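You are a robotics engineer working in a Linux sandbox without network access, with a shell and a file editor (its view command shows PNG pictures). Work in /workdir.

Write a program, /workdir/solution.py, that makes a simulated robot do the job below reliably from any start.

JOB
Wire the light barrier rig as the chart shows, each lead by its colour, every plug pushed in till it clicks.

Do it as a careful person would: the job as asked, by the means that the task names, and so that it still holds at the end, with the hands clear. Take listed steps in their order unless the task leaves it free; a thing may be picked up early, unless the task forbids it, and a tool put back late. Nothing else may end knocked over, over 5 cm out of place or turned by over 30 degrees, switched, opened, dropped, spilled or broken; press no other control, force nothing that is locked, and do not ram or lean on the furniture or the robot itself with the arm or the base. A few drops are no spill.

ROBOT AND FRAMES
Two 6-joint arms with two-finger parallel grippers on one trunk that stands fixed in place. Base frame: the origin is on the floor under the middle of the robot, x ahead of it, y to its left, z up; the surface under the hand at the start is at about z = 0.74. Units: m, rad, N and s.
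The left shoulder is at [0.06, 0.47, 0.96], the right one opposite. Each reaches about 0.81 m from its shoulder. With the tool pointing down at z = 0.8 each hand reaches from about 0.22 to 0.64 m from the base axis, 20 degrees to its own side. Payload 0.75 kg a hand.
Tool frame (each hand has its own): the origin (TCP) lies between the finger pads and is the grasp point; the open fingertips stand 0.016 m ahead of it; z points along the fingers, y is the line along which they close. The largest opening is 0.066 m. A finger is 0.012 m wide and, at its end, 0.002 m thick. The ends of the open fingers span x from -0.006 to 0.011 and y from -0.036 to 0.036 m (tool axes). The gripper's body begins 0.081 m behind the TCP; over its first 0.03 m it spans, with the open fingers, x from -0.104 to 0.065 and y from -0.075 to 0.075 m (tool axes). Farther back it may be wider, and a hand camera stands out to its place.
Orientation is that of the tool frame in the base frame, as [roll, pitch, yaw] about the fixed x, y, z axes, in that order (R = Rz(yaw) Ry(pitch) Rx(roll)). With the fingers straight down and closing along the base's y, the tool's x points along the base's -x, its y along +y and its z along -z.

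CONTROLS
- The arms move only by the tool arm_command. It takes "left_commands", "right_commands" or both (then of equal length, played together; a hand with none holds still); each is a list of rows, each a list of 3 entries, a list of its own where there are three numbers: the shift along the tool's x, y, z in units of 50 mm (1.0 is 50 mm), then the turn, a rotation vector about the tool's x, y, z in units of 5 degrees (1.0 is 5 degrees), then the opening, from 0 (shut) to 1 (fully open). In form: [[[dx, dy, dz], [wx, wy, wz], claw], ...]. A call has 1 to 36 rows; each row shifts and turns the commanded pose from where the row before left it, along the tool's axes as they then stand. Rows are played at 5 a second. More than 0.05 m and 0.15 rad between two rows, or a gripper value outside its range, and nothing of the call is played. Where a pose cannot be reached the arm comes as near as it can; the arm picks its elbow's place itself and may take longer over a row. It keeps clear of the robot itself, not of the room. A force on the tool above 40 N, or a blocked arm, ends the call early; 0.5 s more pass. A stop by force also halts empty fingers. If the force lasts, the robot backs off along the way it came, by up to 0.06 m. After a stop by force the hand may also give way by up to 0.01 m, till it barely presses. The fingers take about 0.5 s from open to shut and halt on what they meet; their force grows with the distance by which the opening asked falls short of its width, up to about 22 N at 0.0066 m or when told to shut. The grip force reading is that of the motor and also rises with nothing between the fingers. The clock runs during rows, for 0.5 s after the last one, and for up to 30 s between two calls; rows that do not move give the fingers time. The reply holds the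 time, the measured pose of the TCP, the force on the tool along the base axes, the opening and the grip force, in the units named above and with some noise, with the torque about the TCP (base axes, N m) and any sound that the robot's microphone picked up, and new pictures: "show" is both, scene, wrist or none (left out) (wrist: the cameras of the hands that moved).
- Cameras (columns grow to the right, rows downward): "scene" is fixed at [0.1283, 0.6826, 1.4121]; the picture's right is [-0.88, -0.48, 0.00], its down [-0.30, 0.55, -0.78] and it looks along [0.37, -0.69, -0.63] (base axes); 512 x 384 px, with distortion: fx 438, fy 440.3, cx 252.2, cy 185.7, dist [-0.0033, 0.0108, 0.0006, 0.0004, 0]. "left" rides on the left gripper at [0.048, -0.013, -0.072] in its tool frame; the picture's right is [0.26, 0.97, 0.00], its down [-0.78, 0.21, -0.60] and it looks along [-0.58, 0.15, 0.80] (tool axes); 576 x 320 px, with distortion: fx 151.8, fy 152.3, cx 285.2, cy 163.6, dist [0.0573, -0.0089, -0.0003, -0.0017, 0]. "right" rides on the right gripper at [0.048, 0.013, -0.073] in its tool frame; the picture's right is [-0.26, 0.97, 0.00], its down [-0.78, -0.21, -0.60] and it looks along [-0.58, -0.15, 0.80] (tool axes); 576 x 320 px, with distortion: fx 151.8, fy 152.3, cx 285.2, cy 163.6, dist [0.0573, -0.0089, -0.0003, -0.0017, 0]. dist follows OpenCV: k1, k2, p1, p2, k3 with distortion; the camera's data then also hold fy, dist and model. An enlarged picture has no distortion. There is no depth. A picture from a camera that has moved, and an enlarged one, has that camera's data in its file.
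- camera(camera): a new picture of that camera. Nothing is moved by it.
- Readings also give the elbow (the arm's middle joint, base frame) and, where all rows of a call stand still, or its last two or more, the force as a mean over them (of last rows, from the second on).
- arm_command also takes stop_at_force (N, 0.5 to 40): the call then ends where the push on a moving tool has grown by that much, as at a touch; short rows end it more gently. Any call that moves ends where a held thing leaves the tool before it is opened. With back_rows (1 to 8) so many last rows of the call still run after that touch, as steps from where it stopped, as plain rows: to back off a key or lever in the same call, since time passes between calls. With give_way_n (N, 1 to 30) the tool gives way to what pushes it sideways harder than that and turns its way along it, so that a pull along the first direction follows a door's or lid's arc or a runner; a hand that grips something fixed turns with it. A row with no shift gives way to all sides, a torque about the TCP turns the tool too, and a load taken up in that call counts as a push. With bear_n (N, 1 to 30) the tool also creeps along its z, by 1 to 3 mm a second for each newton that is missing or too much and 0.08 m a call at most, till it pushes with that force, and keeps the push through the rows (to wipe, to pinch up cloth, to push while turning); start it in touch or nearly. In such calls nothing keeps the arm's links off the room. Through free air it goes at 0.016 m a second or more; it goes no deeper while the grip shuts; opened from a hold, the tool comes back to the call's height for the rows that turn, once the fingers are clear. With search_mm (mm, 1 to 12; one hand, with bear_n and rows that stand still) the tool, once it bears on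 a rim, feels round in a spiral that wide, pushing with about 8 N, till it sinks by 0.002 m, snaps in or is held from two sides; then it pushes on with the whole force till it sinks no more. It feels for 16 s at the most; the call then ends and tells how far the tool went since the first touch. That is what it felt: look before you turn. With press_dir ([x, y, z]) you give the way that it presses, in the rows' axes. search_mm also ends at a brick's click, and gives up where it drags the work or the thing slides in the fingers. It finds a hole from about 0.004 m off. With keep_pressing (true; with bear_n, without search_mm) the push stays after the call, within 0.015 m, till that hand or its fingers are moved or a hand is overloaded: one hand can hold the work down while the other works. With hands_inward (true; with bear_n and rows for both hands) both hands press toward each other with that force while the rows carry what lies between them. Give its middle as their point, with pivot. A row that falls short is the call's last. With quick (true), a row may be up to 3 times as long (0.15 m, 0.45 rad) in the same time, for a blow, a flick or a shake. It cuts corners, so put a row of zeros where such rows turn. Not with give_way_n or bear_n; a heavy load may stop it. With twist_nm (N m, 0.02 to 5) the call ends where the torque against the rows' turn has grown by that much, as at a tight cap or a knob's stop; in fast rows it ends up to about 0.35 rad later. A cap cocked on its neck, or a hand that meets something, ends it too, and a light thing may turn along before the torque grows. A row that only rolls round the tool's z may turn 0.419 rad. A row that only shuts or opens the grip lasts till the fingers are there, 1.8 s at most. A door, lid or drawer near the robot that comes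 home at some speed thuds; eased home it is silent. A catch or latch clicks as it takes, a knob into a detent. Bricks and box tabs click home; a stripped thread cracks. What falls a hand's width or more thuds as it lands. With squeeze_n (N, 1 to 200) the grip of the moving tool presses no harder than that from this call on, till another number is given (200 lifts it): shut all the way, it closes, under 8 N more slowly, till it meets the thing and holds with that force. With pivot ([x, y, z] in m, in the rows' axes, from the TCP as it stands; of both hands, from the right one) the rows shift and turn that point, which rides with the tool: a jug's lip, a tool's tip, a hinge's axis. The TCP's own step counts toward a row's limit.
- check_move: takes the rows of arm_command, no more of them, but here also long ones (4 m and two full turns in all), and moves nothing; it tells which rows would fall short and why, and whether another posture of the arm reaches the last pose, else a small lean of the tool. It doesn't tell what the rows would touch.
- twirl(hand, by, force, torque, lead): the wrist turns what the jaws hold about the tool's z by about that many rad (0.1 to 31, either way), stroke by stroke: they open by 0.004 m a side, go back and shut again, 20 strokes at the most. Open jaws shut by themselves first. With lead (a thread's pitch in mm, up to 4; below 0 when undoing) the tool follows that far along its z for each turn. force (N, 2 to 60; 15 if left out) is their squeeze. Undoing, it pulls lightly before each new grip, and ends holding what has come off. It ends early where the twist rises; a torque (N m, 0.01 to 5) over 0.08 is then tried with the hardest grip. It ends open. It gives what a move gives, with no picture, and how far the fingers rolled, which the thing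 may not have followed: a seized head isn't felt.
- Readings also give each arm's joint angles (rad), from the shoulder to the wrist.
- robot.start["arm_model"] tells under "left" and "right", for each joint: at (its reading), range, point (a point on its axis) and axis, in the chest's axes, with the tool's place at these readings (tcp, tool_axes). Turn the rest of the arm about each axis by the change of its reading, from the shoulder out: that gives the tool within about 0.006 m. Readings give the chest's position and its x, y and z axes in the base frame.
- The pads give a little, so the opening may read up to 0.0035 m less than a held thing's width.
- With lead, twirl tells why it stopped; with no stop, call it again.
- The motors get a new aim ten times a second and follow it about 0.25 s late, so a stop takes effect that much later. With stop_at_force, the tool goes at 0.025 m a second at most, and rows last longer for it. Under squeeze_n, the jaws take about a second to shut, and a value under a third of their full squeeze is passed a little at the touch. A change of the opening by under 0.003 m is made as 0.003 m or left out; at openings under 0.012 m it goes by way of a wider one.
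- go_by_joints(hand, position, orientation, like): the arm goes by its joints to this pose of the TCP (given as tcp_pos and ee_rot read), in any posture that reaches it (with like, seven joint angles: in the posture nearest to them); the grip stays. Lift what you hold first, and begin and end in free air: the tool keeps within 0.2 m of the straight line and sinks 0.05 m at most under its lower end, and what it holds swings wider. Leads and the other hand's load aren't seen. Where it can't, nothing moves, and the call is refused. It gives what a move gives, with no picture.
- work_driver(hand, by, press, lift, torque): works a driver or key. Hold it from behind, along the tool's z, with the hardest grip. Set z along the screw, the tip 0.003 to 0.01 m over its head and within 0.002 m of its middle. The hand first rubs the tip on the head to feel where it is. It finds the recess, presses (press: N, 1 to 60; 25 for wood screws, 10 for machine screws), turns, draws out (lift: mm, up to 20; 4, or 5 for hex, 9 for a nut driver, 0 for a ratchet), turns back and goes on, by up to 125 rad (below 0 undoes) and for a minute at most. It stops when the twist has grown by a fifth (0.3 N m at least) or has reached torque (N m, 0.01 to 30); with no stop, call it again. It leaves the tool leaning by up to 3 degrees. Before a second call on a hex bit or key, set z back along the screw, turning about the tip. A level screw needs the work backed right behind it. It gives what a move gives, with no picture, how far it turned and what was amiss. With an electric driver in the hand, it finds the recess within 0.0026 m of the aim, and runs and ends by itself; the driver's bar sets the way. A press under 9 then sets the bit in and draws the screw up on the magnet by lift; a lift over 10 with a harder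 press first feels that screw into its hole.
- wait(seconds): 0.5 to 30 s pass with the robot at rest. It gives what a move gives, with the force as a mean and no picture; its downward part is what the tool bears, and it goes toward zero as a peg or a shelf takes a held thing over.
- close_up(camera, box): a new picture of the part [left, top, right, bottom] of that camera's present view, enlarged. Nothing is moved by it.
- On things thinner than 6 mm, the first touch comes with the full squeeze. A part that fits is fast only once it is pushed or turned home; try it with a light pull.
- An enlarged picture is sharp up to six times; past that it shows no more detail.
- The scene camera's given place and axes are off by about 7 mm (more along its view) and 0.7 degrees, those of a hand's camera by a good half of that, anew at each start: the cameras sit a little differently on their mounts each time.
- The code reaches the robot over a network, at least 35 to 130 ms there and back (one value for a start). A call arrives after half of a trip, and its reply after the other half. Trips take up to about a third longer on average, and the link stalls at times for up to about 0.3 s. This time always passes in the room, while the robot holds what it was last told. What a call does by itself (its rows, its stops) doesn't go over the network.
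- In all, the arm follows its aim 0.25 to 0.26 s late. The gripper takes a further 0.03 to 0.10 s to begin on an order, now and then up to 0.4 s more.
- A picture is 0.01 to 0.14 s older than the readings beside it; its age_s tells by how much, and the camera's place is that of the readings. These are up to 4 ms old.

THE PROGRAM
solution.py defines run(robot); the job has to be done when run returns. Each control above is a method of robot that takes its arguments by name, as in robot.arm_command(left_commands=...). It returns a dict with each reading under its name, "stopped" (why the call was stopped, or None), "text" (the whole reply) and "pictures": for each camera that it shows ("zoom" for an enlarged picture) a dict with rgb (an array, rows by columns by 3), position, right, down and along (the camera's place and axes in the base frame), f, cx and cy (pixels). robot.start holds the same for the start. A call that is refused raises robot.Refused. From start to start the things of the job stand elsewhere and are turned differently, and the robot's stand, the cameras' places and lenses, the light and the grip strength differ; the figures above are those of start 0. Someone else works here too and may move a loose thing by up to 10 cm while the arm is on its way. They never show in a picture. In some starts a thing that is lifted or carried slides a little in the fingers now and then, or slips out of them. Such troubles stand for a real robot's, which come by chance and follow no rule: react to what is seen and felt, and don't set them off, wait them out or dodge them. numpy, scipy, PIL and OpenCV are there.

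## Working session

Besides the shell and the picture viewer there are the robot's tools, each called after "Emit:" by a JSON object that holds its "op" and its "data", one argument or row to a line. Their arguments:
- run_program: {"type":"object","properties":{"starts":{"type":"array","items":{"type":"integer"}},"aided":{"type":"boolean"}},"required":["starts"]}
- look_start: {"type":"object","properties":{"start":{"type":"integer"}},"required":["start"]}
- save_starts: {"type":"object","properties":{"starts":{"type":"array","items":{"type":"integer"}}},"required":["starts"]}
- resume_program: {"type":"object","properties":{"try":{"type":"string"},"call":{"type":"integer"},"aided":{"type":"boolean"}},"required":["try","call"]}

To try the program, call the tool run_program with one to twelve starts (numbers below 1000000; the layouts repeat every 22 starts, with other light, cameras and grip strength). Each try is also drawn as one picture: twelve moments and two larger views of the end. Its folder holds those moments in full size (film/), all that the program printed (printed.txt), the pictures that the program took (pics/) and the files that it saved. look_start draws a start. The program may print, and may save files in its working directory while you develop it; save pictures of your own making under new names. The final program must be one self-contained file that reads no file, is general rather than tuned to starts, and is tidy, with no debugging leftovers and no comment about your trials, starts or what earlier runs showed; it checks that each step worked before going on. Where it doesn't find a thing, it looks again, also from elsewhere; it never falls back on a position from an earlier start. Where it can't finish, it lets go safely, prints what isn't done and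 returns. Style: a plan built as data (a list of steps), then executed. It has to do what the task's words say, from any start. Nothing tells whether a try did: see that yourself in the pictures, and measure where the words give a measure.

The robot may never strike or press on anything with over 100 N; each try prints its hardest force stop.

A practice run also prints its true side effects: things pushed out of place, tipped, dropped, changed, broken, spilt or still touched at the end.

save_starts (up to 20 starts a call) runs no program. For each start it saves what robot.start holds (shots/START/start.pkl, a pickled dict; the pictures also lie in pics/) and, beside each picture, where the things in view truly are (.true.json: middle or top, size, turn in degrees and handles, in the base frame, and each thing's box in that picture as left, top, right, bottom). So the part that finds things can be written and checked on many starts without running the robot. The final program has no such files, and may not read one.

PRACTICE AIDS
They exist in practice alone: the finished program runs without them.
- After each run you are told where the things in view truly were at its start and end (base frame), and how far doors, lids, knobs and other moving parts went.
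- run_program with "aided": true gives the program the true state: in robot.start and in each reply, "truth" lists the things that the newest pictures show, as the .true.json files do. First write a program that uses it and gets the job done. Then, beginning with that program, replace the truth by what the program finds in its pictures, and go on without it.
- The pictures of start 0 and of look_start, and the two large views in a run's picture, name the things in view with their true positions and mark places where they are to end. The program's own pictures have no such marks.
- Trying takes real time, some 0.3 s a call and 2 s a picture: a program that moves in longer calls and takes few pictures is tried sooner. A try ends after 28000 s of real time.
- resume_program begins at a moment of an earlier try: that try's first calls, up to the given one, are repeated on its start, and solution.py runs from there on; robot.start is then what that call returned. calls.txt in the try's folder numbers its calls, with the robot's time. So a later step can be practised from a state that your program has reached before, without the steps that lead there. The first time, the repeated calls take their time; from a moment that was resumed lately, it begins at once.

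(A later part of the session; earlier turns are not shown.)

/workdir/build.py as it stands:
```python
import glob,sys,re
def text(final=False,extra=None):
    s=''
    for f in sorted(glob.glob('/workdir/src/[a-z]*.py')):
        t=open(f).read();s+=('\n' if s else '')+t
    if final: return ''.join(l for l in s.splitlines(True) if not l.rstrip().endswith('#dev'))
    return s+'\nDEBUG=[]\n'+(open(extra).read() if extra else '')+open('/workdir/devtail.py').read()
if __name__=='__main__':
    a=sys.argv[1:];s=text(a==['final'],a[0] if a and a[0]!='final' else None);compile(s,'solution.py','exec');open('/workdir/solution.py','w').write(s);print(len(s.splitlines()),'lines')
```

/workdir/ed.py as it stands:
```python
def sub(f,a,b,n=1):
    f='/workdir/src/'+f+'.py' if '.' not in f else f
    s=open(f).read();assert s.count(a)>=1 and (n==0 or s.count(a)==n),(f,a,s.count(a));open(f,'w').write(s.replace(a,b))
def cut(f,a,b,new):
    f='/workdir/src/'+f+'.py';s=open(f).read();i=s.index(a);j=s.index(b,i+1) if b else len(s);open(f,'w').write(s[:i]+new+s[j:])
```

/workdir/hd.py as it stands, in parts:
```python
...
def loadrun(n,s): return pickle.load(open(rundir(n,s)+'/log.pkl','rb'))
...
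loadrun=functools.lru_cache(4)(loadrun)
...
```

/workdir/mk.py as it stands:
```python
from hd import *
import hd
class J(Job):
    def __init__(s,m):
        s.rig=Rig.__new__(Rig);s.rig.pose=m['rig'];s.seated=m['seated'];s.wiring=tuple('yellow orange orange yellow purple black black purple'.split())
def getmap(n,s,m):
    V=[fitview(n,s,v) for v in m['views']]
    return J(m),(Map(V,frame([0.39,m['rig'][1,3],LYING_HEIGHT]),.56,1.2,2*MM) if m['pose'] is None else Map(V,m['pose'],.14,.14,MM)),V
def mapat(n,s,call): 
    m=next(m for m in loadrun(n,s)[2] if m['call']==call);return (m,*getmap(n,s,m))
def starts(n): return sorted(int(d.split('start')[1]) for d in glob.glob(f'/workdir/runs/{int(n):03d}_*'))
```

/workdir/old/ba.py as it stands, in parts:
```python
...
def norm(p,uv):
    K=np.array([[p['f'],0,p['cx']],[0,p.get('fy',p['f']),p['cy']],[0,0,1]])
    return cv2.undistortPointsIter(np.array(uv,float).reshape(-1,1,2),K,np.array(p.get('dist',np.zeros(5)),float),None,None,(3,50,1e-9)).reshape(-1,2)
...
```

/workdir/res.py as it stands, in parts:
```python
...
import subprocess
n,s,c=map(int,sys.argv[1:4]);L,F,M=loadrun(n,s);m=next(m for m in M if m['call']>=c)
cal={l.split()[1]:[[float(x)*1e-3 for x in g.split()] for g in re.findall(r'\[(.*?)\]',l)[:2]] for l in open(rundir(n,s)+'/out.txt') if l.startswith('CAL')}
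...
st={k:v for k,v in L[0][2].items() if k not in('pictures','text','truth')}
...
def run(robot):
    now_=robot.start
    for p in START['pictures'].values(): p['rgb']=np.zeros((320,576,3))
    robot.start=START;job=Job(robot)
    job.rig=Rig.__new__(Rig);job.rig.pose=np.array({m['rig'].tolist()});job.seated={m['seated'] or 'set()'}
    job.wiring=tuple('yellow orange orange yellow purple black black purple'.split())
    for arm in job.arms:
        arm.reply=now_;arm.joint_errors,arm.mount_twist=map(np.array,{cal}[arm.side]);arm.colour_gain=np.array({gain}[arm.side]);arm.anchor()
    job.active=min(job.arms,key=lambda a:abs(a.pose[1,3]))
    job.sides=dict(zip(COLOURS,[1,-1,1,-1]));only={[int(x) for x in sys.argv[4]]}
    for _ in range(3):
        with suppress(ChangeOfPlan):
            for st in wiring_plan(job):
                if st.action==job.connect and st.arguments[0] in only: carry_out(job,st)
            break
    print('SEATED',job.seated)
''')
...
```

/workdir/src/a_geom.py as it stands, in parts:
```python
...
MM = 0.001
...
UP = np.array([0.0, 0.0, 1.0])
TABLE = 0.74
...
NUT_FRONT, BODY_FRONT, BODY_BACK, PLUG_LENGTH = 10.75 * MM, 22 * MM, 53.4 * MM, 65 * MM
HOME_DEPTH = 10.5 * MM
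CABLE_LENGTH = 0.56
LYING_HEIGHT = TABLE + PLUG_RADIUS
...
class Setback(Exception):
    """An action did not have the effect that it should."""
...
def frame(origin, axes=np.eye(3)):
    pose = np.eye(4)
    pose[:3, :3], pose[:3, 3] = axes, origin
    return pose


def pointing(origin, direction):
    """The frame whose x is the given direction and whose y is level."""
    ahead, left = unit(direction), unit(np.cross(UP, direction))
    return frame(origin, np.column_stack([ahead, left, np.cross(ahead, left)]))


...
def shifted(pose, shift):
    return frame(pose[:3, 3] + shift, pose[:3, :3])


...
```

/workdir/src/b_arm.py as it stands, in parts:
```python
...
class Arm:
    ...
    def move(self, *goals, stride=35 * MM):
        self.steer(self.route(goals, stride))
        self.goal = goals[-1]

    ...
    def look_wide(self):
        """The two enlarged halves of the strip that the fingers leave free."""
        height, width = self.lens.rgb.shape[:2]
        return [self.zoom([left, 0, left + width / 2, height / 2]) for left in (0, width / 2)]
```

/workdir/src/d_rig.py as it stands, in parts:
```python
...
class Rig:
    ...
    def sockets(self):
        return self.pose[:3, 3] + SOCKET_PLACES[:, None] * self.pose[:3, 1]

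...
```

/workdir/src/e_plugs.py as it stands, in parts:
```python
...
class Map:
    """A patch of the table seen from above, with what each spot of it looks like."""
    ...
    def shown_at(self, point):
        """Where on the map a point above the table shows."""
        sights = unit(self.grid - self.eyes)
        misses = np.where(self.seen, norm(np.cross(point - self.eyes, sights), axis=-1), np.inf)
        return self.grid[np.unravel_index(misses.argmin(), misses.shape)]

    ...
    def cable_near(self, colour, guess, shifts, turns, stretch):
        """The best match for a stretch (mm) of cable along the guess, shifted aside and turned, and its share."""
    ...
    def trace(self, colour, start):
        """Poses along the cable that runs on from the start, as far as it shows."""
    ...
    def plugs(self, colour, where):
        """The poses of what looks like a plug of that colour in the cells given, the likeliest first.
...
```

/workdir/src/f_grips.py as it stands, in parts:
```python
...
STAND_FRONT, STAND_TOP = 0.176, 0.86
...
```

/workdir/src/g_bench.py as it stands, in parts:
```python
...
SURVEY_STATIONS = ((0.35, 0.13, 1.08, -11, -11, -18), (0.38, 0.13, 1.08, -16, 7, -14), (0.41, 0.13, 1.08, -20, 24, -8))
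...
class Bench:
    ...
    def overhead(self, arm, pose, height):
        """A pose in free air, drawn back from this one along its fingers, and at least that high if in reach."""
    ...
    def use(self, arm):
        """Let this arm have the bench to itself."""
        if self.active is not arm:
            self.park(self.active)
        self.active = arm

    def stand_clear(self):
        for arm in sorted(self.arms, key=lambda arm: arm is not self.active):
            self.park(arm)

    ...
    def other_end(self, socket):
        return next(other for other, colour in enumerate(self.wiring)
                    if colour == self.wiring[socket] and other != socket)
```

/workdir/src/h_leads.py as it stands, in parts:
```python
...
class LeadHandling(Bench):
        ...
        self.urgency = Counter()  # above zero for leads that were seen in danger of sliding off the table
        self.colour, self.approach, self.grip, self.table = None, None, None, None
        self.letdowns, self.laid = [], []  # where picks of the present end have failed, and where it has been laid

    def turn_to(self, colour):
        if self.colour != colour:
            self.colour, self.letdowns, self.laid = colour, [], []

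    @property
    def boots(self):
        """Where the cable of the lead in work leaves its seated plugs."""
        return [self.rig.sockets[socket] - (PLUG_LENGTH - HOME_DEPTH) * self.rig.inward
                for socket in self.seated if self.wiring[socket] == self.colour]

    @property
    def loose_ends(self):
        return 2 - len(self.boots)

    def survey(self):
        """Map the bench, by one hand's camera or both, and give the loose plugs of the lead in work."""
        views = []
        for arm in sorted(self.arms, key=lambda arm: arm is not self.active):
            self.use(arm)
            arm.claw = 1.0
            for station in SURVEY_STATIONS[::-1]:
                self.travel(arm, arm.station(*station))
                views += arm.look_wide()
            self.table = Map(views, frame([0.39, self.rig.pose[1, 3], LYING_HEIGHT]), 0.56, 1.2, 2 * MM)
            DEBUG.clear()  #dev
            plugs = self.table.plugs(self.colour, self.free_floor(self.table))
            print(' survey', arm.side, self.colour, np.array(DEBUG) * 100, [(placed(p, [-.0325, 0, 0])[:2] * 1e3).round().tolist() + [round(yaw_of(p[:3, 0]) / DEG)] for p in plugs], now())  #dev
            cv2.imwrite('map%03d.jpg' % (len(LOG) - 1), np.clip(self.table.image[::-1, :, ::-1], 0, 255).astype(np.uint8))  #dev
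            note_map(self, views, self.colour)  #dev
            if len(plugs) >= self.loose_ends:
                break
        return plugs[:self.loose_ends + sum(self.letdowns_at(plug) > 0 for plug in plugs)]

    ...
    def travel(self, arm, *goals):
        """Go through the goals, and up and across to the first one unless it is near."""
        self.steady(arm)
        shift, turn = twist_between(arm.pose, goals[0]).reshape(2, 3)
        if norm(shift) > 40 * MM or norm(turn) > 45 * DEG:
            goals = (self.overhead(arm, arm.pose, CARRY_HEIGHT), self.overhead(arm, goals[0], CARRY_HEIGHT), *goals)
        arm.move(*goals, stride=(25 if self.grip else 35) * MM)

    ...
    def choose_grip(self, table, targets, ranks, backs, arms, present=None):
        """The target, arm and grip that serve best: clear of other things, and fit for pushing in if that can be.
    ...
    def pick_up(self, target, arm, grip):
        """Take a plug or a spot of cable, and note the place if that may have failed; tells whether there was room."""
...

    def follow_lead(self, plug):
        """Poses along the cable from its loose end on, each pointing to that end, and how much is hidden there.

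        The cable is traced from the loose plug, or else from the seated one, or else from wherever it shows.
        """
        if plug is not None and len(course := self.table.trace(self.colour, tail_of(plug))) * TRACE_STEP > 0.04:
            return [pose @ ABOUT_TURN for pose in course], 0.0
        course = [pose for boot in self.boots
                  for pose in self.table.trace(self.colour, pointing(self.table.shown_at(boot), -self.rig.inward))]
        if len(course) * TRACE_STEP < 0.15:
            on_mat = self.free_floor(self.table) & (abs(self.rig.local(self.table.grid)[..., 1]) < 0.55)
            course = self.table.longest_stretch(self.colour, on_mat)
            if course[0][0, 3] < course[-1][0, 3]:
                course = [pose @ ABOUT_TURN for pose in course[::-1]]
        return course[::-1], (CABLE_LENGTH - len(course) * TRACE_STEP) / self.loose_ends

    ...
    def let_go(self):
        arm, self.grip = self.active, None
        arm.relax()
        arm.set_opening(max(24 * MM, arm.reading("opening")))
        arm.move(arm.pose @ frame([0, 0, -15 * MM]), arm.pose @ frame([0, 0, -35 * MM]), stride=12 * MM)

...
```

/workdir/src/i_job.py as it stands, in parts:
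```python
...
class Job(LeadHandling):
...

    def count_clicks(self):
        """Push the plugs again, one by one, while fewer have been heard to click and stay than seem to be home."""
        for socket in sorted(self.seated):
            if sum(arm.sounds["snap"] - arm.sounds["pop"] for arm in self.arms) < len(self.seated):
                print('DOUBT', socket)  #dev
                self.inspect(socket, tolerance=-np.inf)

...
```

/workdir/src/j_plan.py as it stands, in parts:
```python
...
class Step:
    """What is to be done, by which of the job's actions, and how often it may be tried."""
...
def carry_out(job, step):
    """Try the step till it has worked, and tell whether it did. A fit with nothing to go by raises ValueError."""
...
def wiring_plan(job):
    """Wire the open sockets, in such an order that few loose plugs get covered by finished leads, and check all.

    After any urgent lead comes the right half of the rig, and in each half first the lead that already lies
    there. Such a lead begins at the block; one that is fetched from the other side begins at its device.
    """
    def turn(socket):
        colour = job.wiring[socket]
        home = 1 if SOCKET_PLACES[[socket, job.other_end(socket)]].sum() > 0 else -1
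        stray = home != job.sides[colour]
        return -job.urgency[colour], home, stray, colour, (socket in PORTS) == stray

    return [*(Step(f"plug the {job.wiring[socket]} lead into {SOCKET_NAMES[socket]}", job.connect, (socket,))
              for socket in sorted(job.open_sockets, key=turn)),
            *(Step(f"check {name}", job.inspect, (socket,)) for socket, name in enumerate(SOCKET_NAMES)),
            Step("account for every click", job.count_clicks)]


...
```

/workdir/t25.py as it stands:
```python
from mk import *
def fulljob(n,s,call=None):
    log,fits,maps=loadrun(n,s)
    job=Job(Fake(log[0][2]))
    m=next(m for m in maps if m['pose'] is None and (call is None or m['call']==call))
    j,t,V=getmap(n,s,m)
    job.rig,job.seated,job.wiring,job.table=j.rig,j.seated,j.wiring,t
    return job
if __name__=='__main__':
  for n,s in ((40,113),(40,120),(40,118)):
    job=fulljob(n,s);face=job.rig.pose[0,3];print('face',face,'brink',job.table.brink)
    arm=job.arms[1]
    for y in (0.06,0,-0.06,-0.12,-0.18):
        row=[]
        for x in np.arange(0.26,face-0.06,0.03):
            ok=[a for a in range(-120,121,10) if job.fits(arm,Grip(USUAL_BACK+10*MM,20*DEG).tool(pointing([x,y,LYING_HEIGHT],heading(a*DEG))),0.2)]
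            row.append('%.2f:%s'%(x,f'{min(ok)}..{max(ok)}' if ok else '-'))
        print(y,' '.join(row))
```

```bash
cd /workdir; cat > t27.py <<'EOF'
from t25 import *
def gaps(job,other,colour):
    job.colour=colour;out=[]
    for boot in job.boots:
        course=job.table.trace(colour,pointing(job.table.shown_at(boot),-job.rig.inward))
        near=next((p for p in course if p[0,3]<STAND_FRONT+0.015),None)
        if near is None: out.append('-%d'%len(course));continue
        a=job.table.cable_near(colour,near,np.arange(-4,5),np.arange(-20,21,5),(-16,1))
        p,sh=other.cable_near(colour,a[0],np.arange(-30,31),np.arange(-20,21,5),(-16,1))
        out.append('%.0f/%.2f/%.2f'%(norm(p[:3,3]-a[0][:3,3])*1e3,a[1],sh))
    return out
for n,s in ((49,261),(49,245),(49,256),(49,263),(50,283),(50,267),(46,135),(46,146),(46,151),(46,153),(41,124),(41,131),(40,113)):
    log,_,M=loadrun(n,s)
    M=[m for m in M if m['pose'] is None and len(m['views'])==6 and {5,6}<=m['seated']]
    side=lambda m:log[m['views'][0]['view']['call']][1]['camera']
    for a,b in zip(M,M[1:]):
        if side(a)!=side(b):
            ja,jb=fulljob(n,s,a['call']),fulljob(n,s,b['call'])
            print(s,a['call'],b['call'],'%.3f'%ja.table.brink,gaps(ja,jb.table,'black'),gaps(jb,ja.table,'black'))
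EOF
python t27.py
```

```text
261 430 454 0.189 ['2/0.63/0.81', '2/0.83/0.91'] ['1/0.70/0.88', '0/0.87/0.90']
261 532 557 0.185 ['12/0.65/0.84', '4/0.86/0.84'] ['10/0.84/0.88', '1/0.87/0.93']
261 557 596 0.189 ['23/0.84/0.65', '21/0.87/0.88'] ['23/0.63/0.81', '20/0.84/0.88']
261 640 697 0.185 ['24/0.68/0.86', '20/0.90/0.89'] ['24/0.84/0.68', '22/0.89/0.94']
245 302 326 0.175 ['2/0.79/0.93', '6/0.80/0.97'] ['0/0.84/0.87', '7/0.90/0.88']
245 406 430 0.177 ['26/0.88/0.83', '23/0.88/0.70'] ['29/0.85/0.94', '12/0.79/0.83']
245 430 470 0.173 ['16/0.85/0.95', '7/0.79/0.94'] ['17/0.85/0.86', '10/0.84/0.80']
245 470 496 0.179 ['3/0.85/0.88', '9/0.84/0.88'] ['5/0.68/0.94', '8/0.81/0.98']
256 326 350 0.177 ['1/0.76/0.80', '4/0.81/0.88'] ['1/0.68/0.86', '5/0.83/0.87']
256 451 477 0.181 ['4/0.69/0.89', '1/0.84/0.88'] ['1/0.70/0.86', '1/0.75/0.91']
256 499 524 0.179 ['2/0.73/0.84', '1/0.78/0.86'] ['1/0.68/0.88', '4/0.76/0.86']
263 329 353 0.187 ['6/0.70/0.78', '3/0.80/0.88'] ['4/0.67/0.86', '1/0.74/0.86']
263 480 505 0.183 ['1/0.61/0.85', '5/0.70/0.81'] ['0/0.83/0.78', '6/0.87/0.84']
263 505 553 0.187 ['9/0.83/0.79', '3/0.87/0.83'] ['10/0.63/0.85', '1/0.83/0.87']
263 553 585 0.183 ['0/0.63/0.00', '24/0.83/0.39'] ['-70', '-70']
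263 585 611 0.189 ['-70', '-70'] ['-70', '-70']
263 611 666 0.185 ['-70', '-70'] ['-70', '-70']
263 666 689 0.187 ['-70', '-70'] ['-70', '-70']
283 393 417 0.187 ['2/0.77/0.90', '0/0.81/0.94'] ['1/0.74/0.85', '1/0.97/0.89']
267 327 351 0.179 ['1/0.73/0.90', '2/0.84/0.97'] ['1/0.71/0.87', '4/0.88/0.92']
267 463 489 0.177 ['2/0.69/0.86', '4/0.90/0.89'] ['-26', '1/0.81/0.95']
267 489 529 0.175 ['-26', '25/0.81/0.89'] ['-17', '17/0.92/0.84']
267 529 552 0.177 ['-17', '6/0.92/0.86'] ['3/0.83/0.87', '5/0.77/0.93']
135 307 332 0.175 ['1/0.80/0.90', '4/0.79/0.91'] ['0/0.83/0.85', '2/0.85/0.85']
135 371 394 0.179 ['0/0.89/0.87', '5/0.85/0.83'] ['3/0.88/0.92', '1/0.83/0.89']
135 418 460 0.175 ['1/0.83/0.89', '1/0.79/0.90'] ['1/0.77/0.88', '2/0.86/0.84']
135 460 485 0.175 ['10/0.77/0.83', '11/0.86/0.78'] ['9/0.83/0.93', '12/0.82/0.90']
135 485 524 0.175 ['15/0.83/0.58', '0/0.82/0.00'] ['-25', '27/0.87/0.78']
135 524 558 0.177 ['-25', '19/0.87/0.86'] ['-1', '16/0.82/0.90']
135 558 583 0.175 ['-1', '0/0.82/0.00'] ['-1', '0/0.71/0.00']
135 583 606 0.177 ['-1', '29/0.71/0.87'] ['-1', '30/0.73/0.73']
135 630 654 0.173 ['-1', '3/0.75/0.88'] ['2/0.93/0.87', '1/0.75/0.71']
146 449 474 0.181 ['2/0.87/0.82', '0/0.92/0.92'] ['0/0.75/0.91', '0/0.90/0.93']
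151 404 428 0.183 ['1/0.81/0.90', '1/0.82/0.96'] ['2/0.77/0.88', '0/0.92/0.86']
153 329 355 0.183 ['3/0.69/0.88', '2/0.67/0.94'] ['1/0.78/0.89', '1/0.93/0.88']
153 432 458 0.183 ['1/0.78/0.91', '0/0.83/0.87'] ['3/0.77/0.90', '3/0.69/0.93']
153 492 540 0.183 ['5/0.78/0.88', '0/0.73/0.95'] ['3/0.77/0.89', '2/0.89/0.85']
124 390 414 0.179 ['2/0.70/0.90', '1/0.72/0.97'] ['1/0.70/0.79', '3/0.89/0.86']
124 465 499 0.183 ['2/0.69/0.82', '3/0.87/0.88'] ['1/0.68/0.90', '1/0.76/0.93']
124 499 538 0.179 ['1/0.68/0.87', '2/0.76/0.95'] ['2/0.66/0.85', '4/0.87/0.88']
124 538 570 0.183 ['3/0.66/0.84', '2/0.87/0.84'] ['0/0.66/0.87', '0/0.70/0.94']
124 570 609 0.179 ['5/0.66/0.90', '3/0.70/0.95'] ['2/0.72/0.85', '4/0.83/0.82']
131 330 354 0.185 ['5/0.68/0.83', '2/0.65/0.93'] ['3/0.82/0.84', '0/0.89/0.80']
131 435 460 0.151 ['1/0.80/0.80', '2/0.83/0.75'] ['4/0.60/0.83', '4/0.67/0.93']
131 460 510 0.185 ['7/0.60/0.84', '1/0.67/0.92'] ['5/0.80/0.81', '0/0.89/0.76']
131 510 533 0.181 ['3/0.80/0.78', '8/0.89/0.81'] ['1/0.66/0.89', '8/0.71/0.93']
131 533 558 0.185 ['5/0.66/0.88', '3/0.71/0.93'] ['2/0.75/0.80', '2/0.92/0.80']
113 348 373 0.173 ['4/0.83/0.94', '1/0.77/0.96'] ['1/0.80/0.88', '5/0.90/0.86']
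113 475 500 0.179 ['2/0.71/0.85', '2/0.92/0.88'] ['1/0.76/0.91', '0/0.81/0.95']
113 500 542 0.175 ['7/0.76/0.44', '0/0.81/0.00'] ['0/0.76/0.00', '5/0.92/0.29']
113 542 574 0.177 ['0/0.76/0.00', '24/0.92/0.89'] ['18/0.76/0.51', '30/0.86/0.60']
```

```bash
cd /workdir; python - <<'EOF'
from ed import *
sub('h_leads','''    @property
    def boots(self):
        """Where the cable of the lead in work leaves its seated plugs."""
        return [self.rig.sockets[socket] - (PLUG_LENGTH - HOME_DEPTH) * self.rig.inward
                for socket in self.seated if self.wiring[socket] == self.colour]
''','''    def boot_at(self, socket):
        """Where the cable leaves a plug that is home in this socket."""
        return self.rig.sockets[socket] - (PLUG_LENGTH - HOME_DEPTH) * self.rig.inward

    @property
    def boots(self):
        """Where the lead in work is held by its seated plugs."""
        return [self.boot_at(socket) for socket in self.seated if self.wiring[socket] == self.colour]
''')
sub('h_leads','''    def survey(self):
''','''    def look_over(self, arm):
        """Pictures of the whole bench from this hand's camera."""
        self.use(arm)
        arm.claw, views = 1.0, []
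        for station in SURVEY_STATIONS[::-1]:
            self.travel(arm, arm.station(*station))
            views += arm.look_wide()
        return views

    def map_of(self, views):
        return Map(views, frame([0.39, self.rig.pose[1, 3], LYING_HEIGHT]), 0.56, 1.2, 2 * MM)

    def survey(self):
''')
sub('h_leads','''            self.use(arm)
            arm.claw = 1.0
            for station in SURVEY_STATIONS[::-1]:
                self.travel(arm, arm.station(*station))
                views += arm.look_wide()
            self.table = Map(views, frame([0.39, self.rig.pose[1, 3], LYING_HEIGHT]), 0.56, 1.2, 2 * MM)
''','''            views += self.look_over(arm)
            self.table = self.map_of(views)
''')
sub('h_leads','''        course = [pose for boot in self.boots
                  for pose in self.table.trace(self.colour, pointing(self.table.shown_at(boot), -self.rig.inward))]
''','''        course = [pose for boot in self.boots for pose in self.course_from(boot)]
''')
sub('h_leads','''    def follow_lead(self, plug):
''','''    def course_from(self, boot):
        return self.table.trace(self.colour, pointing(self.table.shown_at(boot), -self.rig.inward))

    def follow_lead(self, plug):
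''')
sub('i_job','''    def count_clicks(self):
''','''    def raised_cable(self):
        """A socket whose cable stands up against the robot's stand, and that cable's course up to there; or None.

        The two hands' cameras see such a cable at different places of the mat.
        """
        other, self.table = (self.map_of(self.look_over(arm)) for arm in self.arms)
        for socket in sorted(self.seated):
            self.turn_to(self.wiring[socket])
            whole = self.course_from(self.boot_at(socket))
            course = list(itertools.takewhile(lambda pose: pose[0, 3] > STAND_FRONT + 0.01, whole))
            if course[-1][0, 3] < STAND_FRONT + 0.025:
                seen, share = other.cable_near(self.colour, course[-1], np.arange(-35, 36), [-15, 0, 15], (-16, 1))
                print('  rim', socket, '%.0f %.2f' % (1e3 * norm(seen[:3, 3] - course[-1][:3, 3]), share))  #dev
                if norm(seen[:3, 3] - course[-1][:3, 3]) > 11 * MM:
                    return socket, course
        return None

    def clear_stand(self):
        """Draw forward and aside any loop that would else rest against the robot."""
        if self.boot_at(0)[0] - STAND_FRONT > CABLE_LENGTH / 2 - 0.01:
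            return
        for _ in range(3):
            if not (found := self.raised_cable()):
                return
            socket, course = found
            print('RAISED', socket)  #dev
            choice = self.choose_grip(self.table, course[:-16:-1], 0.1 * np.arange(15), [0], self.arms)
            if not (choice and self.pick_up(*choice)):
                raise Setback("the fingers have no room at the cable")
            arm, aside = self.active, np.sign(self.other_end(socket) - socket)
            away = shifted(arm.pose, [0.09, 0.04 * aside, 0.01])
            arm.move(shifted(arm.pose, 15 * MM * UP), self.overhead(arm, away, TABLE), stride=12 * MM)
            self.let_go()
        raise Setback(f"the {self.colour} lead keeps springing back")

    def count_clicks(self):
''')
sub('j_plan','''            *(Step(f"check {name}"''','''            Step("keep the leads off the robot", job.clear_stand, tries=2),
            *(Step(f"check {name}"''')
sub('res.py',"m=next(m for m in M if m['call']>=c)","m=next((m for m in M if m['call']>=c),dict(M[-1],seated=set(range(8))))")
sub('res.py',"if st.action==job.connect and st.arguments[0] in only: carry_out(job,st)","if st.action==job.connect and st.arguments[0] in only or st.action==job.clear_stand and 9 in only: carry_out(job,st)")
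sub('res.py',"    print('SEATED',job.seated)","    job.stand_clear();print('SEATED',job.seated)")
EOF
python res.py 49 261 746 9
```

```text
1823 lines
left 1.9907912211527287e-26
right 1.1942783140360979e-30
```

Emit:
{"op": "resume_program", "data": {
  "try": "049_start261",
  "call": 746
}}

```text
start 261: the program ran to its end; ended at 932 s after 22 calls; force stops 1, the hardest at 40 N; side effects: black lead is still touched; picture: runs/051_start261/film.png
truly, at the start (base frame, m): yellow lead middle [0.239, 0.3, 0.743]; yellow plug middle [0.212, 0.143, 0.747], turned 171.0 degrees; yellow plug middle [0.259, 0.142, 0.747], turned 9.0 degrees; orange lead middle [0.27, -0.149, 0.743]; orange plug middle [0.275, 0.012, 0.747], turned 144.0 degrees; orange plug middle [0.314, -0.012, 0.747], turned -27.0 degrees; black lead middle [0.434, 0.369, 0.743]; black plug middle [0.394, 0.214, 0.747], turned 162.0 degrees; black plug middle [0.44, 0.209, 0.747], turned 166.0 degrees; purple lead middle [0.225, -0.27, 0.743]; purple plug middle [0.232, -0.11, 0.747], turned 14.0 degrees; wiring chart middle [0.685, 0.093, 0.873], turned -97.0 degrees
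truly, at the end (base frame, m): yellow lead middle [0.376, 0.229, 0.765]; yellow plug middle [0.445, 0.034, 0.776], turned -93.0 degrees; yellow plug middle [0.445, 0.325, 0.776], turned 92.0 degrees; orange lead middle [0.304, 0.098, 0.756]; orange plug middle [0.445, 0.205, 0.776], turned -82.0 degrees; orange plug middle [0.445, 0.082, 0.776], turned -80.0 degrees; black lead middle [0.29, -0.124, 0.767]; black plug middle [0.445, -0.184, 0.776], turned -93.0 degrees; black plug middle [0.445, -0.062, 0.776], turned -100.0 degrees; purple lead middle [0.348, -0.153, 0.757]; purple plug middle [0.445, -0.305, 0.776], turned 91.0 degrees; purple plug middle [0.445, -0.013, 0.776], turned 86.0 degrees
```

```bash
cd /workdir; cat runs/051_start261/out.txt; python fm.py 2 1.2 051_261:0-2000; head -3 runs/051_start261/calls.txt; ls runs/051_start261/pics | head -30 | tr '\n' ' '
```

```text
  rim 5 25 0.65
RAISED 5
Traceback (most recent call last):
  File "solution.py", line 1819, in run
    try: _run(Recorder(robot))
         ~~~~^^^^^^^^^^^^^^^^^
  File "solution.py", line 1771, in run
    if st.action==job.connect and st.arguments[0] in only or st.action==job.clear_stand and 9 in only: carry_out(job,st)
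                                                                                                       ~~~~~~~~~^^^^^^^^
  File "solution.py", line 1688, in carry_out
    step.action(*step.arguments)
    ~~~~~~~~~~~^^^^^^^^^^^^^^^^^
  File "solution.py", line 1634, in clear_stand
    choice = self.choose_grip(self.table, course[:-16:-1], 0.1 * np.arange(15), [0], self.arms)
  File "solution.py", line 1188, in choose_grip
    cost = (rank + doubt + (not self.approach.takes(arm, grip)) - 0.3 * arm.sign * target[1, 3]
                                ^^^^^^^^^^^^^^^^^^^
AttributeError: 'NoneType' object has no attribute 'takes'
END [22 t=932] real 27 cpu 3
[]
1 2.4 s arm_command
2 3.1 s go_by_joints
3 5.9 s arm_command
799_zoom.json 799_zoom.png 800_zoom.json 800_zoom.png 802_zoom.json 802_zoom.png 803_zoom.json 803_zoom.png 805_zoom.json 805_zoom.png 806_zoom.json 806_zoom.png 809_zoom.json 809_zoom.png 810_zoom.json 810_zoom.png 812_zoom.json 812_zoom.png 813_zoom.json 813_zoom.png 815_zoom.json 815_zoom.png 816_zoom.json 816_zoom.png Traceback (most recent call last):
  File "/workdir/fm.py", line 34, in <module>
    vis.grid(ims,'v/a.png',cols,scale,lab)
    ~~~~~~~~^^^^^^^^^^^^^^^^^^^^^^^^^^^^^^
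  File "/workdir/vis.py", line 4, in grid
    w=max(i.shape[1] for i in ims);h=max(i.shape[0] for i in ims)
ValueError: max() iterable argument is empty
```

```bash
cd /workdir && wc -l src/*.py && cat src/i_job.py src/j_plan.py && cat res.py
```

```text
    1 src/0_dev.py
  181 src/a_geom.py
  236 src/b_arm.py
  107 src/c_see.py
  142 src/d_rig.py
  192 src/e_plugs.py
  100 src/f_grips.py
  117 src/g_bench.py
  352 src/h_leads.py
  232 src/i_job.py
   84 src/j_plan.py
 1744 total

# ----------------------------------------------------------------------------------- the job

class Job(LeadHandling):
    """The actions of which the plan is made."""

    def __init__(self, robot):
        super().__init__(robot)
        self.home_depths = {}  # how deep each socket's plug sat after its click; infinite if it has not clicked
        self.sides = {}

    @property
    def open_sockets(self):
        return [socket for socket in range(len(SOCKET_NAMES)) if socket not in self.seated]

    def find_leads(self):
        """Note on which side of the rig's middle, 1 for left and -1 for right, each lead lies."""
        for colour in COLOURS:
            self.turn_to(colour)
            plugs = self.table and self.table.plugs(colour, self.free_floor(self.table)) or self.survey()
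            course, _ = self.follow_lead(plugs[0] if plugs else None)
            self.sides[colour] = 1 if self.rig.local(np.mean(course, axis=0)[:3, 3])[1] > 0 else -1
        print('SIDES', list(self.sides.values()))  #dev

    def choose_approach(self, socket):
        """The arm, and the pitch and roll of its hand, that best push a plug into this socket."""
        tip = self.rig.sockets[socket] + HOME_DEPTH * self.rig.inward

        def merit(approach):
            tool = pushing_pose(tip, self.rig.inward, approach.roll, Grip(USUAL_BACK, approach.pitch).held)
            return (min(approach.arm.chain.leeway(tool), 0.22) + 30 * min(headroom(tool, self.rig, self.seated), 5 * MM)
                    + approach.arm.sign * tool[1, 3] - 0.1 * abs(approach.roll) - 0.2 * approach.pitch)

        return max((Approach(arm, pitch * DEG, -arm.sign * roll * DEG)
                    for arm in self.arms for pitch in (20, 30) for roll in (0, 8, 16, 24, 32)), key=merit)

    def line_up(self, socket, approach, held):
        """Bring the plug before the socket and look at both: gives the socket's centre and how the plug is held."""
        arm, inward, hole = approach.arm, self.rig.inward, self.rig.sockets[socket]
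        eye = placed(inv(arm.pose), arm.present_view().origin)[1]
        aside = np.sign(eye) * np.clip(1.5 * (abs(eye) - 11 * MM), 0, 14 * MM)

        def waiting(gap, up=2, shift=0):
            tip = hole + (up * UP - gap * inward) * MM
            return pushing_pose(tip, inward, approach.roll, held) @ frame([0, aside + shift * MM, 0])

        self.travel(arm, waiting(50), waiting(38), waiting(30))
        view = arm.look_around(placed(arm.pose @ held, [-USUAL_BACK, 0, 0]), 30 * MM)
        plug = fit_plug(view, view.tool @ held, self.wiring[socket], (4, 0.7, 2, 5, 1.5))
        if (plug is None or (plug[:3, 3] - view.tool[:3, 3]) @ plug[:3, 0] < 19 * MM
                or abs(plug[2, 0] - (view.tool @ held)[2, 0]) > 14 * DEG):
            raise Setback("the plug does not sit right in the fingers")
        print('  held', DEBUG[-1][2] / [MM, MM, MM, DEG, DEG], 'sup %.2f like %.2f' % DEBUG[-1][3:], 'truth', truth_of(self.wiring[socket], plug), now())  #dev
        for elsewhere in (None, waiting(34, 0), waiting(34, -3, 4), waiting(34, -3, -4)):
            if elsewhere is not None:
                print('RELOOK')  #dev
                arm.edge_to(elsewhere, gain=1)
            ring = fit_ring(arm.look_around(hole, 14 * MM), hole, inward, 12 * MM, 12 * MM)
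            if ring is not None and norm(ring - hole) < 10 * MM:
                print('  ring', (ring - hole) @ self.rig.pose[:3, :3] * 1e3, 'score %.2f unexpl %.2f blur %.1f' % DEBUG[-1])  #dev
                return ring, inv(view.tool) @ plug
        raise Setback("the socket does not show")

    def enter(self, approach, ring, held):
        """Lead the pin to the socket's centre and push lightly; tells whether it went in, and not onto the rim."""
        arm, inward = approach.arm, self.rig.inward
        self.tell = lambda tag: print('    ', tag, *(twist_between(pushing_pose(ring, inward, approach.roll, held) @ held, arm.pose @ held).reshape(2, 3) @ self.rig.pose[:3, :3] * [[1e3], [1 / DEG]]), arm.reading('contact_force'))  #dev
        arm.edge_to(pushing_pose(ring - 22 * MM * inward, inward, approach.roll, held), gain=1)
        for reach in (-15, -9, -4, 1.5):
            arm.edge_to(pushing_pose(ring + reach * MM * inward, inward, approach.roll, held))
            self.tell('at %4.1f' % reach)  #dev
        for force in arm.press(inward, (2, 4, 6, 6), ALL_JOINTS):
            self.tell('F %2d' % force)  #dev
            if force == 6 and ((arm.pose @ held)[:3, 3] - ring) @ inward > 2 * MM:
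                return True
        print('MISS')  #dev
        return False

    def push_home(self, arm, forces):
        """Push ever harder, up to the robot's own limit, and tell whether the plug clicked."""
        clicks = arm.sounds["snap"]
        with suppress(Setback):
            for _ in arm.press(self.rig.inward, forces, STIFF_ELBOW):
                self.tell('F %2d' % (_ + 6))  #dev
                if arm.sounds["snap"] > clicks:
                    break
        if arm.sounds["snap"] == clicks: print('JAM')  #dev
        return arm.sounds["snap"] > clicks

    def connect(self, socket):
        """Get a plug of the socket's colour and push it in till it clicks."""
        if socket in self.home_depths:
            self.inspect(socket)
        if socket in self.seated:
            return
        self.turn_to(self.wiring[socket])
        approach = self.approach = self.choose_approach(socket)
        print('SOCKET', socket, self.wiring[socket], approach.arm.side, approach.pitch / DEG, approach.roll / DEG, now())  #dev
        self.fetch(socket)
        arm, held = approach.arm, self.grip.held
        for higher in (0, 0, -1, 1):
            ring, held = self.line_up(socket, approach, held)
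            self.home_depths[socket] = np.inf
            if self.enter(approach, ring + higher * MM * UP, held) and self.push_home(arm, range(2, 22, 2)):
                self.letdowns, self.laid = [], []
                return self.note_seated(socket, approach)
            self.draw_out(arm)
        raise Setback("the plug did not click")

    def draw_out(self, arm):
        arm.relax()
        arm.move(shifted(arm.pose, -30 * MM * self.rig.inward), stride=8 * MM)

    def plug_in(self, socket, approach):
        """Look at the socket from close by: the pose of the plug in it, or None if it is empty."""
        arm, hole, inward = approach.arm, self.rig.sockets[socket], self.rig.inward
        grasp = pushing_pose(hole, inward, approach.roll, Grip(USUAL_BACK, approach.pitch).held)
        self.use(arm)
        for offset in ([0, 0, -45], [10, 12, -60], [-8, -12, -60]):
            arm.claw = HOVER_OPENING / FULL_OPENING
            self.travel(arm, grasp @ frame(np.multiply(offset, MM)))
            view = arm.look_around(hole - 22 * MM * inward, 36 * MM)
            plug = fit_plug(view, pointing(hole + 8 * MM * inward, inward), self.wiring[socket], (3, 1.5, 1.5, 3, 2))
            print('  inspect', socket, None if plug is None else (plug[:3, 3] - hole) @ self.rig.pose[:3, :3] * 1e3, now())  #dev
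            if plug is not None or fit_ring(view, hole, inward, 10 * MM, 10 * MM) is not None:
                return plug
        raise Setback("neither the socket nor a plug in it shows")

    def note_seated(self, socket, approach):
        """Let go of the plug that has clicked, and note how deep it then sits."""
        self.seated.add(socket)
        self.home_depths[socket] = HOME_DEPTH
        self.let_go()
        if (plug := self.plug_in(socket, approach)) is None:
            raise Setback("the plug came out again")
        self.home_depths[socket] = self.rig.local(plug[:3, 3])[0]

    def inspect(self, socket, tolerance=1 * MM):
        """Look whether the socket's plug sits as deep as at its click, and push it home if it does not."""
        self.turn_to(self.wiring[socket])
        approach = self.approach = self.choose_approach(socket)
        if (plug := self.plug_in(socket, approach)) is None:
            print('EMPTY', socket)  #dev
            self.seated.discard(socket)
            self.home_depths.pop(socket, None)
        elif self.rig.local(plug[:3, 3])[0] < self.home_depths.setdefault(socket, np.inf) - tolerance:
            print('HANGS', socket)  #dev
            self.seated.discard(socket)
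            self.push_again(socket, approach, plug)
        else:
            self.seated.add(socket)

    def push_again(self, socket, approach, plug):
        """Grip a plug that is in its socket and push it; if it does not click, it has to have been home already."""
        arm, grip = approach.arm, Grip(USUAL_BACK + 3 * MM, approach.pitch)
        self.tell = lambda tag: print('    ', tag, self.rig.local((arm.pose @ grip.held)[:3, 3]) * 1e3, arm.reading('contact_force'))  #dev
        arm.claw = grip.opening / FULL_OPENING
        grasp = pushing_pose(plug[:3, 3], self.rig.inward, approach.roll, grip.held)
        for gap in (22, 11, 4, 0):
            arm.edge_to(grasp @ frame([0, 0, -gap * MM]), 0.7)
        self.close_on(arm, grip)
        if self.push_home(arm, range(4, 21, 2)):
            return self.note_seated(socket, approach)
        if np.isinf(self.home_depths[socket]):
            raise Setback("the plug did not click")
        self.let_go()
        plug = self.plug_in(socket, approach)
        if plug is None or self.rig.local(plug[:3, 3])[0] < self.home_depths[socket] - 2.5 * MM:
            self.home_depths[socket] = np.inf
            raise Setback("the plug does not go home")
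        self.seated.add(socket)

    def raised_cable(self):
        """A socket whose cable stands up against the robot's stand, and that cable's course up to there; or None.

        The two hands' cameras see such a cable at different places of the mat.
        """
        other, self.table = (self.map_of(self.look_over(arm)) for arm in self.arms)
        for socket in sorted(self.seated):
            self.turn_to(self.wiring[socket])
            whole = self.course_from(self.boot_at(socket))
            course = list(itertools.takewhile(lambda pose: pose[0, 3] > STAND_FRONT + 0.01, whole))
            if course[-1][0, 3] < STAND_FRONT + 0.025:
                seen, share = other.cable_near(self.colour, course[-1], np.arange(-35, 36), [-15, 0, 15], (-16, 1))
                print('  rim', socket, '%.0f %.2f' % (1e3 * norm(seen[:3, 3] - course[-1][:3, 3]), share))  #dev
                if norm(seen[:3, 3] - course[-1][:3, 3]) > 11 * MM:
                    return socket, course
        return None

    def clear_stand(self):
        """Draw forward and aside any loop that would else rest against the robot."""
        if self.boot_at(0)[0] - STAND_FRONT > CABLE_LENGTH / 2 - 0.01:
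            return
        for _ in range(3):
            if not (found := self.raised_cable()):
                return
            socket, course = found
            print('RAISED', socket)  #dev
            choice = self.choose_grip(self.table, course[:-16:-1], 0.1 * np.arange(15), [0], self.arms)
            if not (choice and self.pick_up(*choice)):
                raise Setback("the fingers have no room at the cable")
            arm, aside = self.active, np.sign(self.other_end(socket) - socket)
            away = shifted(arm.pose, [0.09, 0.04 * aside, 0.01])
            arm.move(shifted(arm.pose, 15 * MM * UP), self.overhead(arm, away, TABLE), stride=12 * MM)
            self.let_go()
        raise Setback(f"the {self.colour} lead keeps springing back")

    def count_clicks(self):
        """Push the plugs again, one by one, while fewer have been heard to click and stay than seem to be home."""
        for socket in sorted(self.seated):
            if sum(arm.sounds["snap"] - arm.sounds["pop"] for arm in self.arms) < len(self.seated):
                print('DOUBT', socket)  #dev
                self.inspect(socket, tolerance=-np.inf)

    def put_back(self, arm):
        """Bring the held plug down to the mat: to a good place, or straight down if it has caught on the way."""
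        if at_rig := self.rig.local(arm.pose[:3, 3])[0] > -50 * MM:
            self.draw_out(arm)
        if at_rig or not arm.adrift:
            with suppress(Setback):
                return self.lay_down()
        arm.move(shifted(arm.pose, (LYING_HEIGHT + 15 * MM - arm.pose[2, 3]) * UP))

    def recover(self):
        """After a setback, empty the hand and lift it clear."""
        arm = self.active
        if self.grip and self.grip.back and self.grip.fits_opening(arm.reading("opening")):
            with suppress(Setback):
                self.put_back(arm)
        if arm.claw == 0:
            self.let_go()
        self.steady(arm)

# ---------------------------------------------------------------------------------- the plan

ROUNDS = 4


@dataclass(frozen=True)
class Step:
    """What is to be done, by which of the job's actions, and how often it may be tried."""
    purpose: str
    action: Callable
    arguments: tuple = ()
    tries: int = 4


def carry_out(job, step):
    """Try the step till it has worked, and tell whether it did. A fit with nothing to go by raises ValueError."""
    for _ in range(step.tries):
        try:
            step.action(*step.arguments)
            return True
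        except (Setback, ValueError) as setback:
            print('  SETBACK', setback, now())  #dev
            if isinstance(setback, ValueError): traceback.print_exc(file=sys.stdout)  #dev
            reason = setback
        for _ in range(3):
            with suppress(Setback):
                job.recover()
                break
    print(f"Could not {step.purpose}: {reason}")
    return False


def preparation_plan(job):
    return [Step("move the hands aside", job.stand_clear),
            *(Step(f"measure the rig with the {arm.side} hand", job.measure_rig, (arm,)) for arm in job.arms),
            Step("read the chart", job.read_wiring),
            Step("find the leads", job.find_leads)]


def wiring_plan(job):
    """Wire the open sockets, in such an order that few loose plugs get covered by finished leads, and check all.

    After any urgent lead comes the right half of the rig, and in each half first the lead that already lies
    there. Such a lead begins at the block; one that is fetched from the other side begins at its device.
    """
    def turn(socket):
        colour = job.wiring[socket]
        home = 1 if SOCKET_PLACES[[socket, job.other_end(socket)]].sum() > 0 else -1
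        stray = home != job.sides[colour]
        return -job.urgency[colour], home, stray, colour, (socket in PORTS) == stray

    return [*(Step(f"plug the {job.wiring[socket]} lead into {SOCKET_NAMES[socket]}", job.connect, (socket,))
              for socket in sorted(job.open_sockets, key=turn)),
            Step("keep the leads off the robot", job.clear_stand, tries=2),
            *(Step(f"check {name}", job.inspect, (socket,)) for socket, name in enumerate(SOCKET_NAMES)),
            Step("account for every click", job.count_clicks)]


def closing_plan(job):
    return [Step("move the hands clear", job.stand_clear)]


def wire(job):
    """Go through the wiring plan once, but make it anew whenever something calls for another order."""
    while True:
        with suppress(ChangeOfPlan):
            for step in wiring_plan(job):
                carry_out(job, step)
            return


def run(robot):
    job = Job(robot)
    if all(carry_out(job, step) for step in preparation_plan(job)):
        for _ in range(ROUNDS):
            wire(job)
            if not job.open_sockets:
                break
    for step in closing_plan(job):
        carry_out(job, step)
    if job.open_sockets:
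        print("Not done: no plug is home in", ", ".join(SOCKET_NAMES[socket] for socket in job.open_sockets))
    print('SEATED', len(job.seated))  #dev
"""python res.py RUN START CALL 'sockets' -> builds a resuming solution.py"""
from mk import *
import subprocess
n,s,c=map(int,sys.argv[1:4]);L,F,M=loadrun(n,s);m=next((m for m in M if m['call']>=c),dict(M[-1],seated=set(range(8))))
cal={l.split()[1]:[[float(x)*1e-3 for x in g.split()] for g in re.findall(r'\[(.*?)\]',l)[:2]] for l in open(rundir(n,s)+'/out.txt') if l.startswith('CAL')}
for h in cal:
    A=Arm(Fake(L[0][2]),h);W=[f['view'] for f in F if f['side']==h and f['view']['call']>M[0]['call']][::3][-12:]+[v['view'] for q in M for v in q['views'][::2] if L[v['view']['call']][1]['camera']==h][:6]
    def mis(x):
        A.joint_errors,A.mount_twist=x[:6],x[6:]
        return np.concatenate([np.r_[twist_between(A.corrected(v['read_tool'],v['joints']),v['tool']),twist_between(v['tool']@A.mount_error()@inv(v['read_tool'])@v['read_pose'],v['pose'])] for v in W])
    r=least_squares(mis,np.ravel(cal[h]));print(h,r.cost);cal[h]=r.x.reshape(2,6).tolist()
gain={f['side']:f['gain'].tolist() for f in F}
st={k:v for k,v in L[0][2].items() if k not in('pictures','text','truth')}
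st['pictures']={h:{k:(np.asarray(v).tolist()) for k,v in L[0][2]['pictures'][h].items() if k!='rgb'} for h in('left','right')}
import json
open('x1.py','w').write(f'''
import json
START=json.loads({json.dumps(st,default=lambda x:np.asarray(x).tolist())!r})
def run(robot):
    now_=robot.start
    for p in START['pictures'].values(): p['rgb']=np.zeros((320,576,3))
    robot.start=START;job=Job(robot)
    job.rig=Rig.__new__(Rig);job.rig.pose=np.array({m['rig'].tolist()});job.seated={m['seated'] or 'set()'}
    job.wiring=tuple('yellow orange orange yellow purple black black purple'.split())
    for arm in job.arms:
        arm.reply=now_;arm.joint_errors,arm.mount_twist=map(np.array,{cal}[arm.side]);arm.colour_gain=np.array({gain}[arm.side]);arm.anchor()
    job.active=min(job.arms,key=lambda a:abs(a.pose[1,3]))
    job.sides=dict(zip(COLOURS,[1,-1,1,-1]));only={[int(x) for x in sys.argv[4]]}
    for _ in range(3):
        with suppress(ChangeOfPlan):
            for st in wiring_plan(job):
                if st.action==job.connect and st.arguments[0] in only or st.action==job.clear_stand and 9 in only: carry_out(job,st)
            break
    job.stand_clear();print('SEATED',job.seated)
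''')
subprocess.run(['python','build.py','x1.py'])
```

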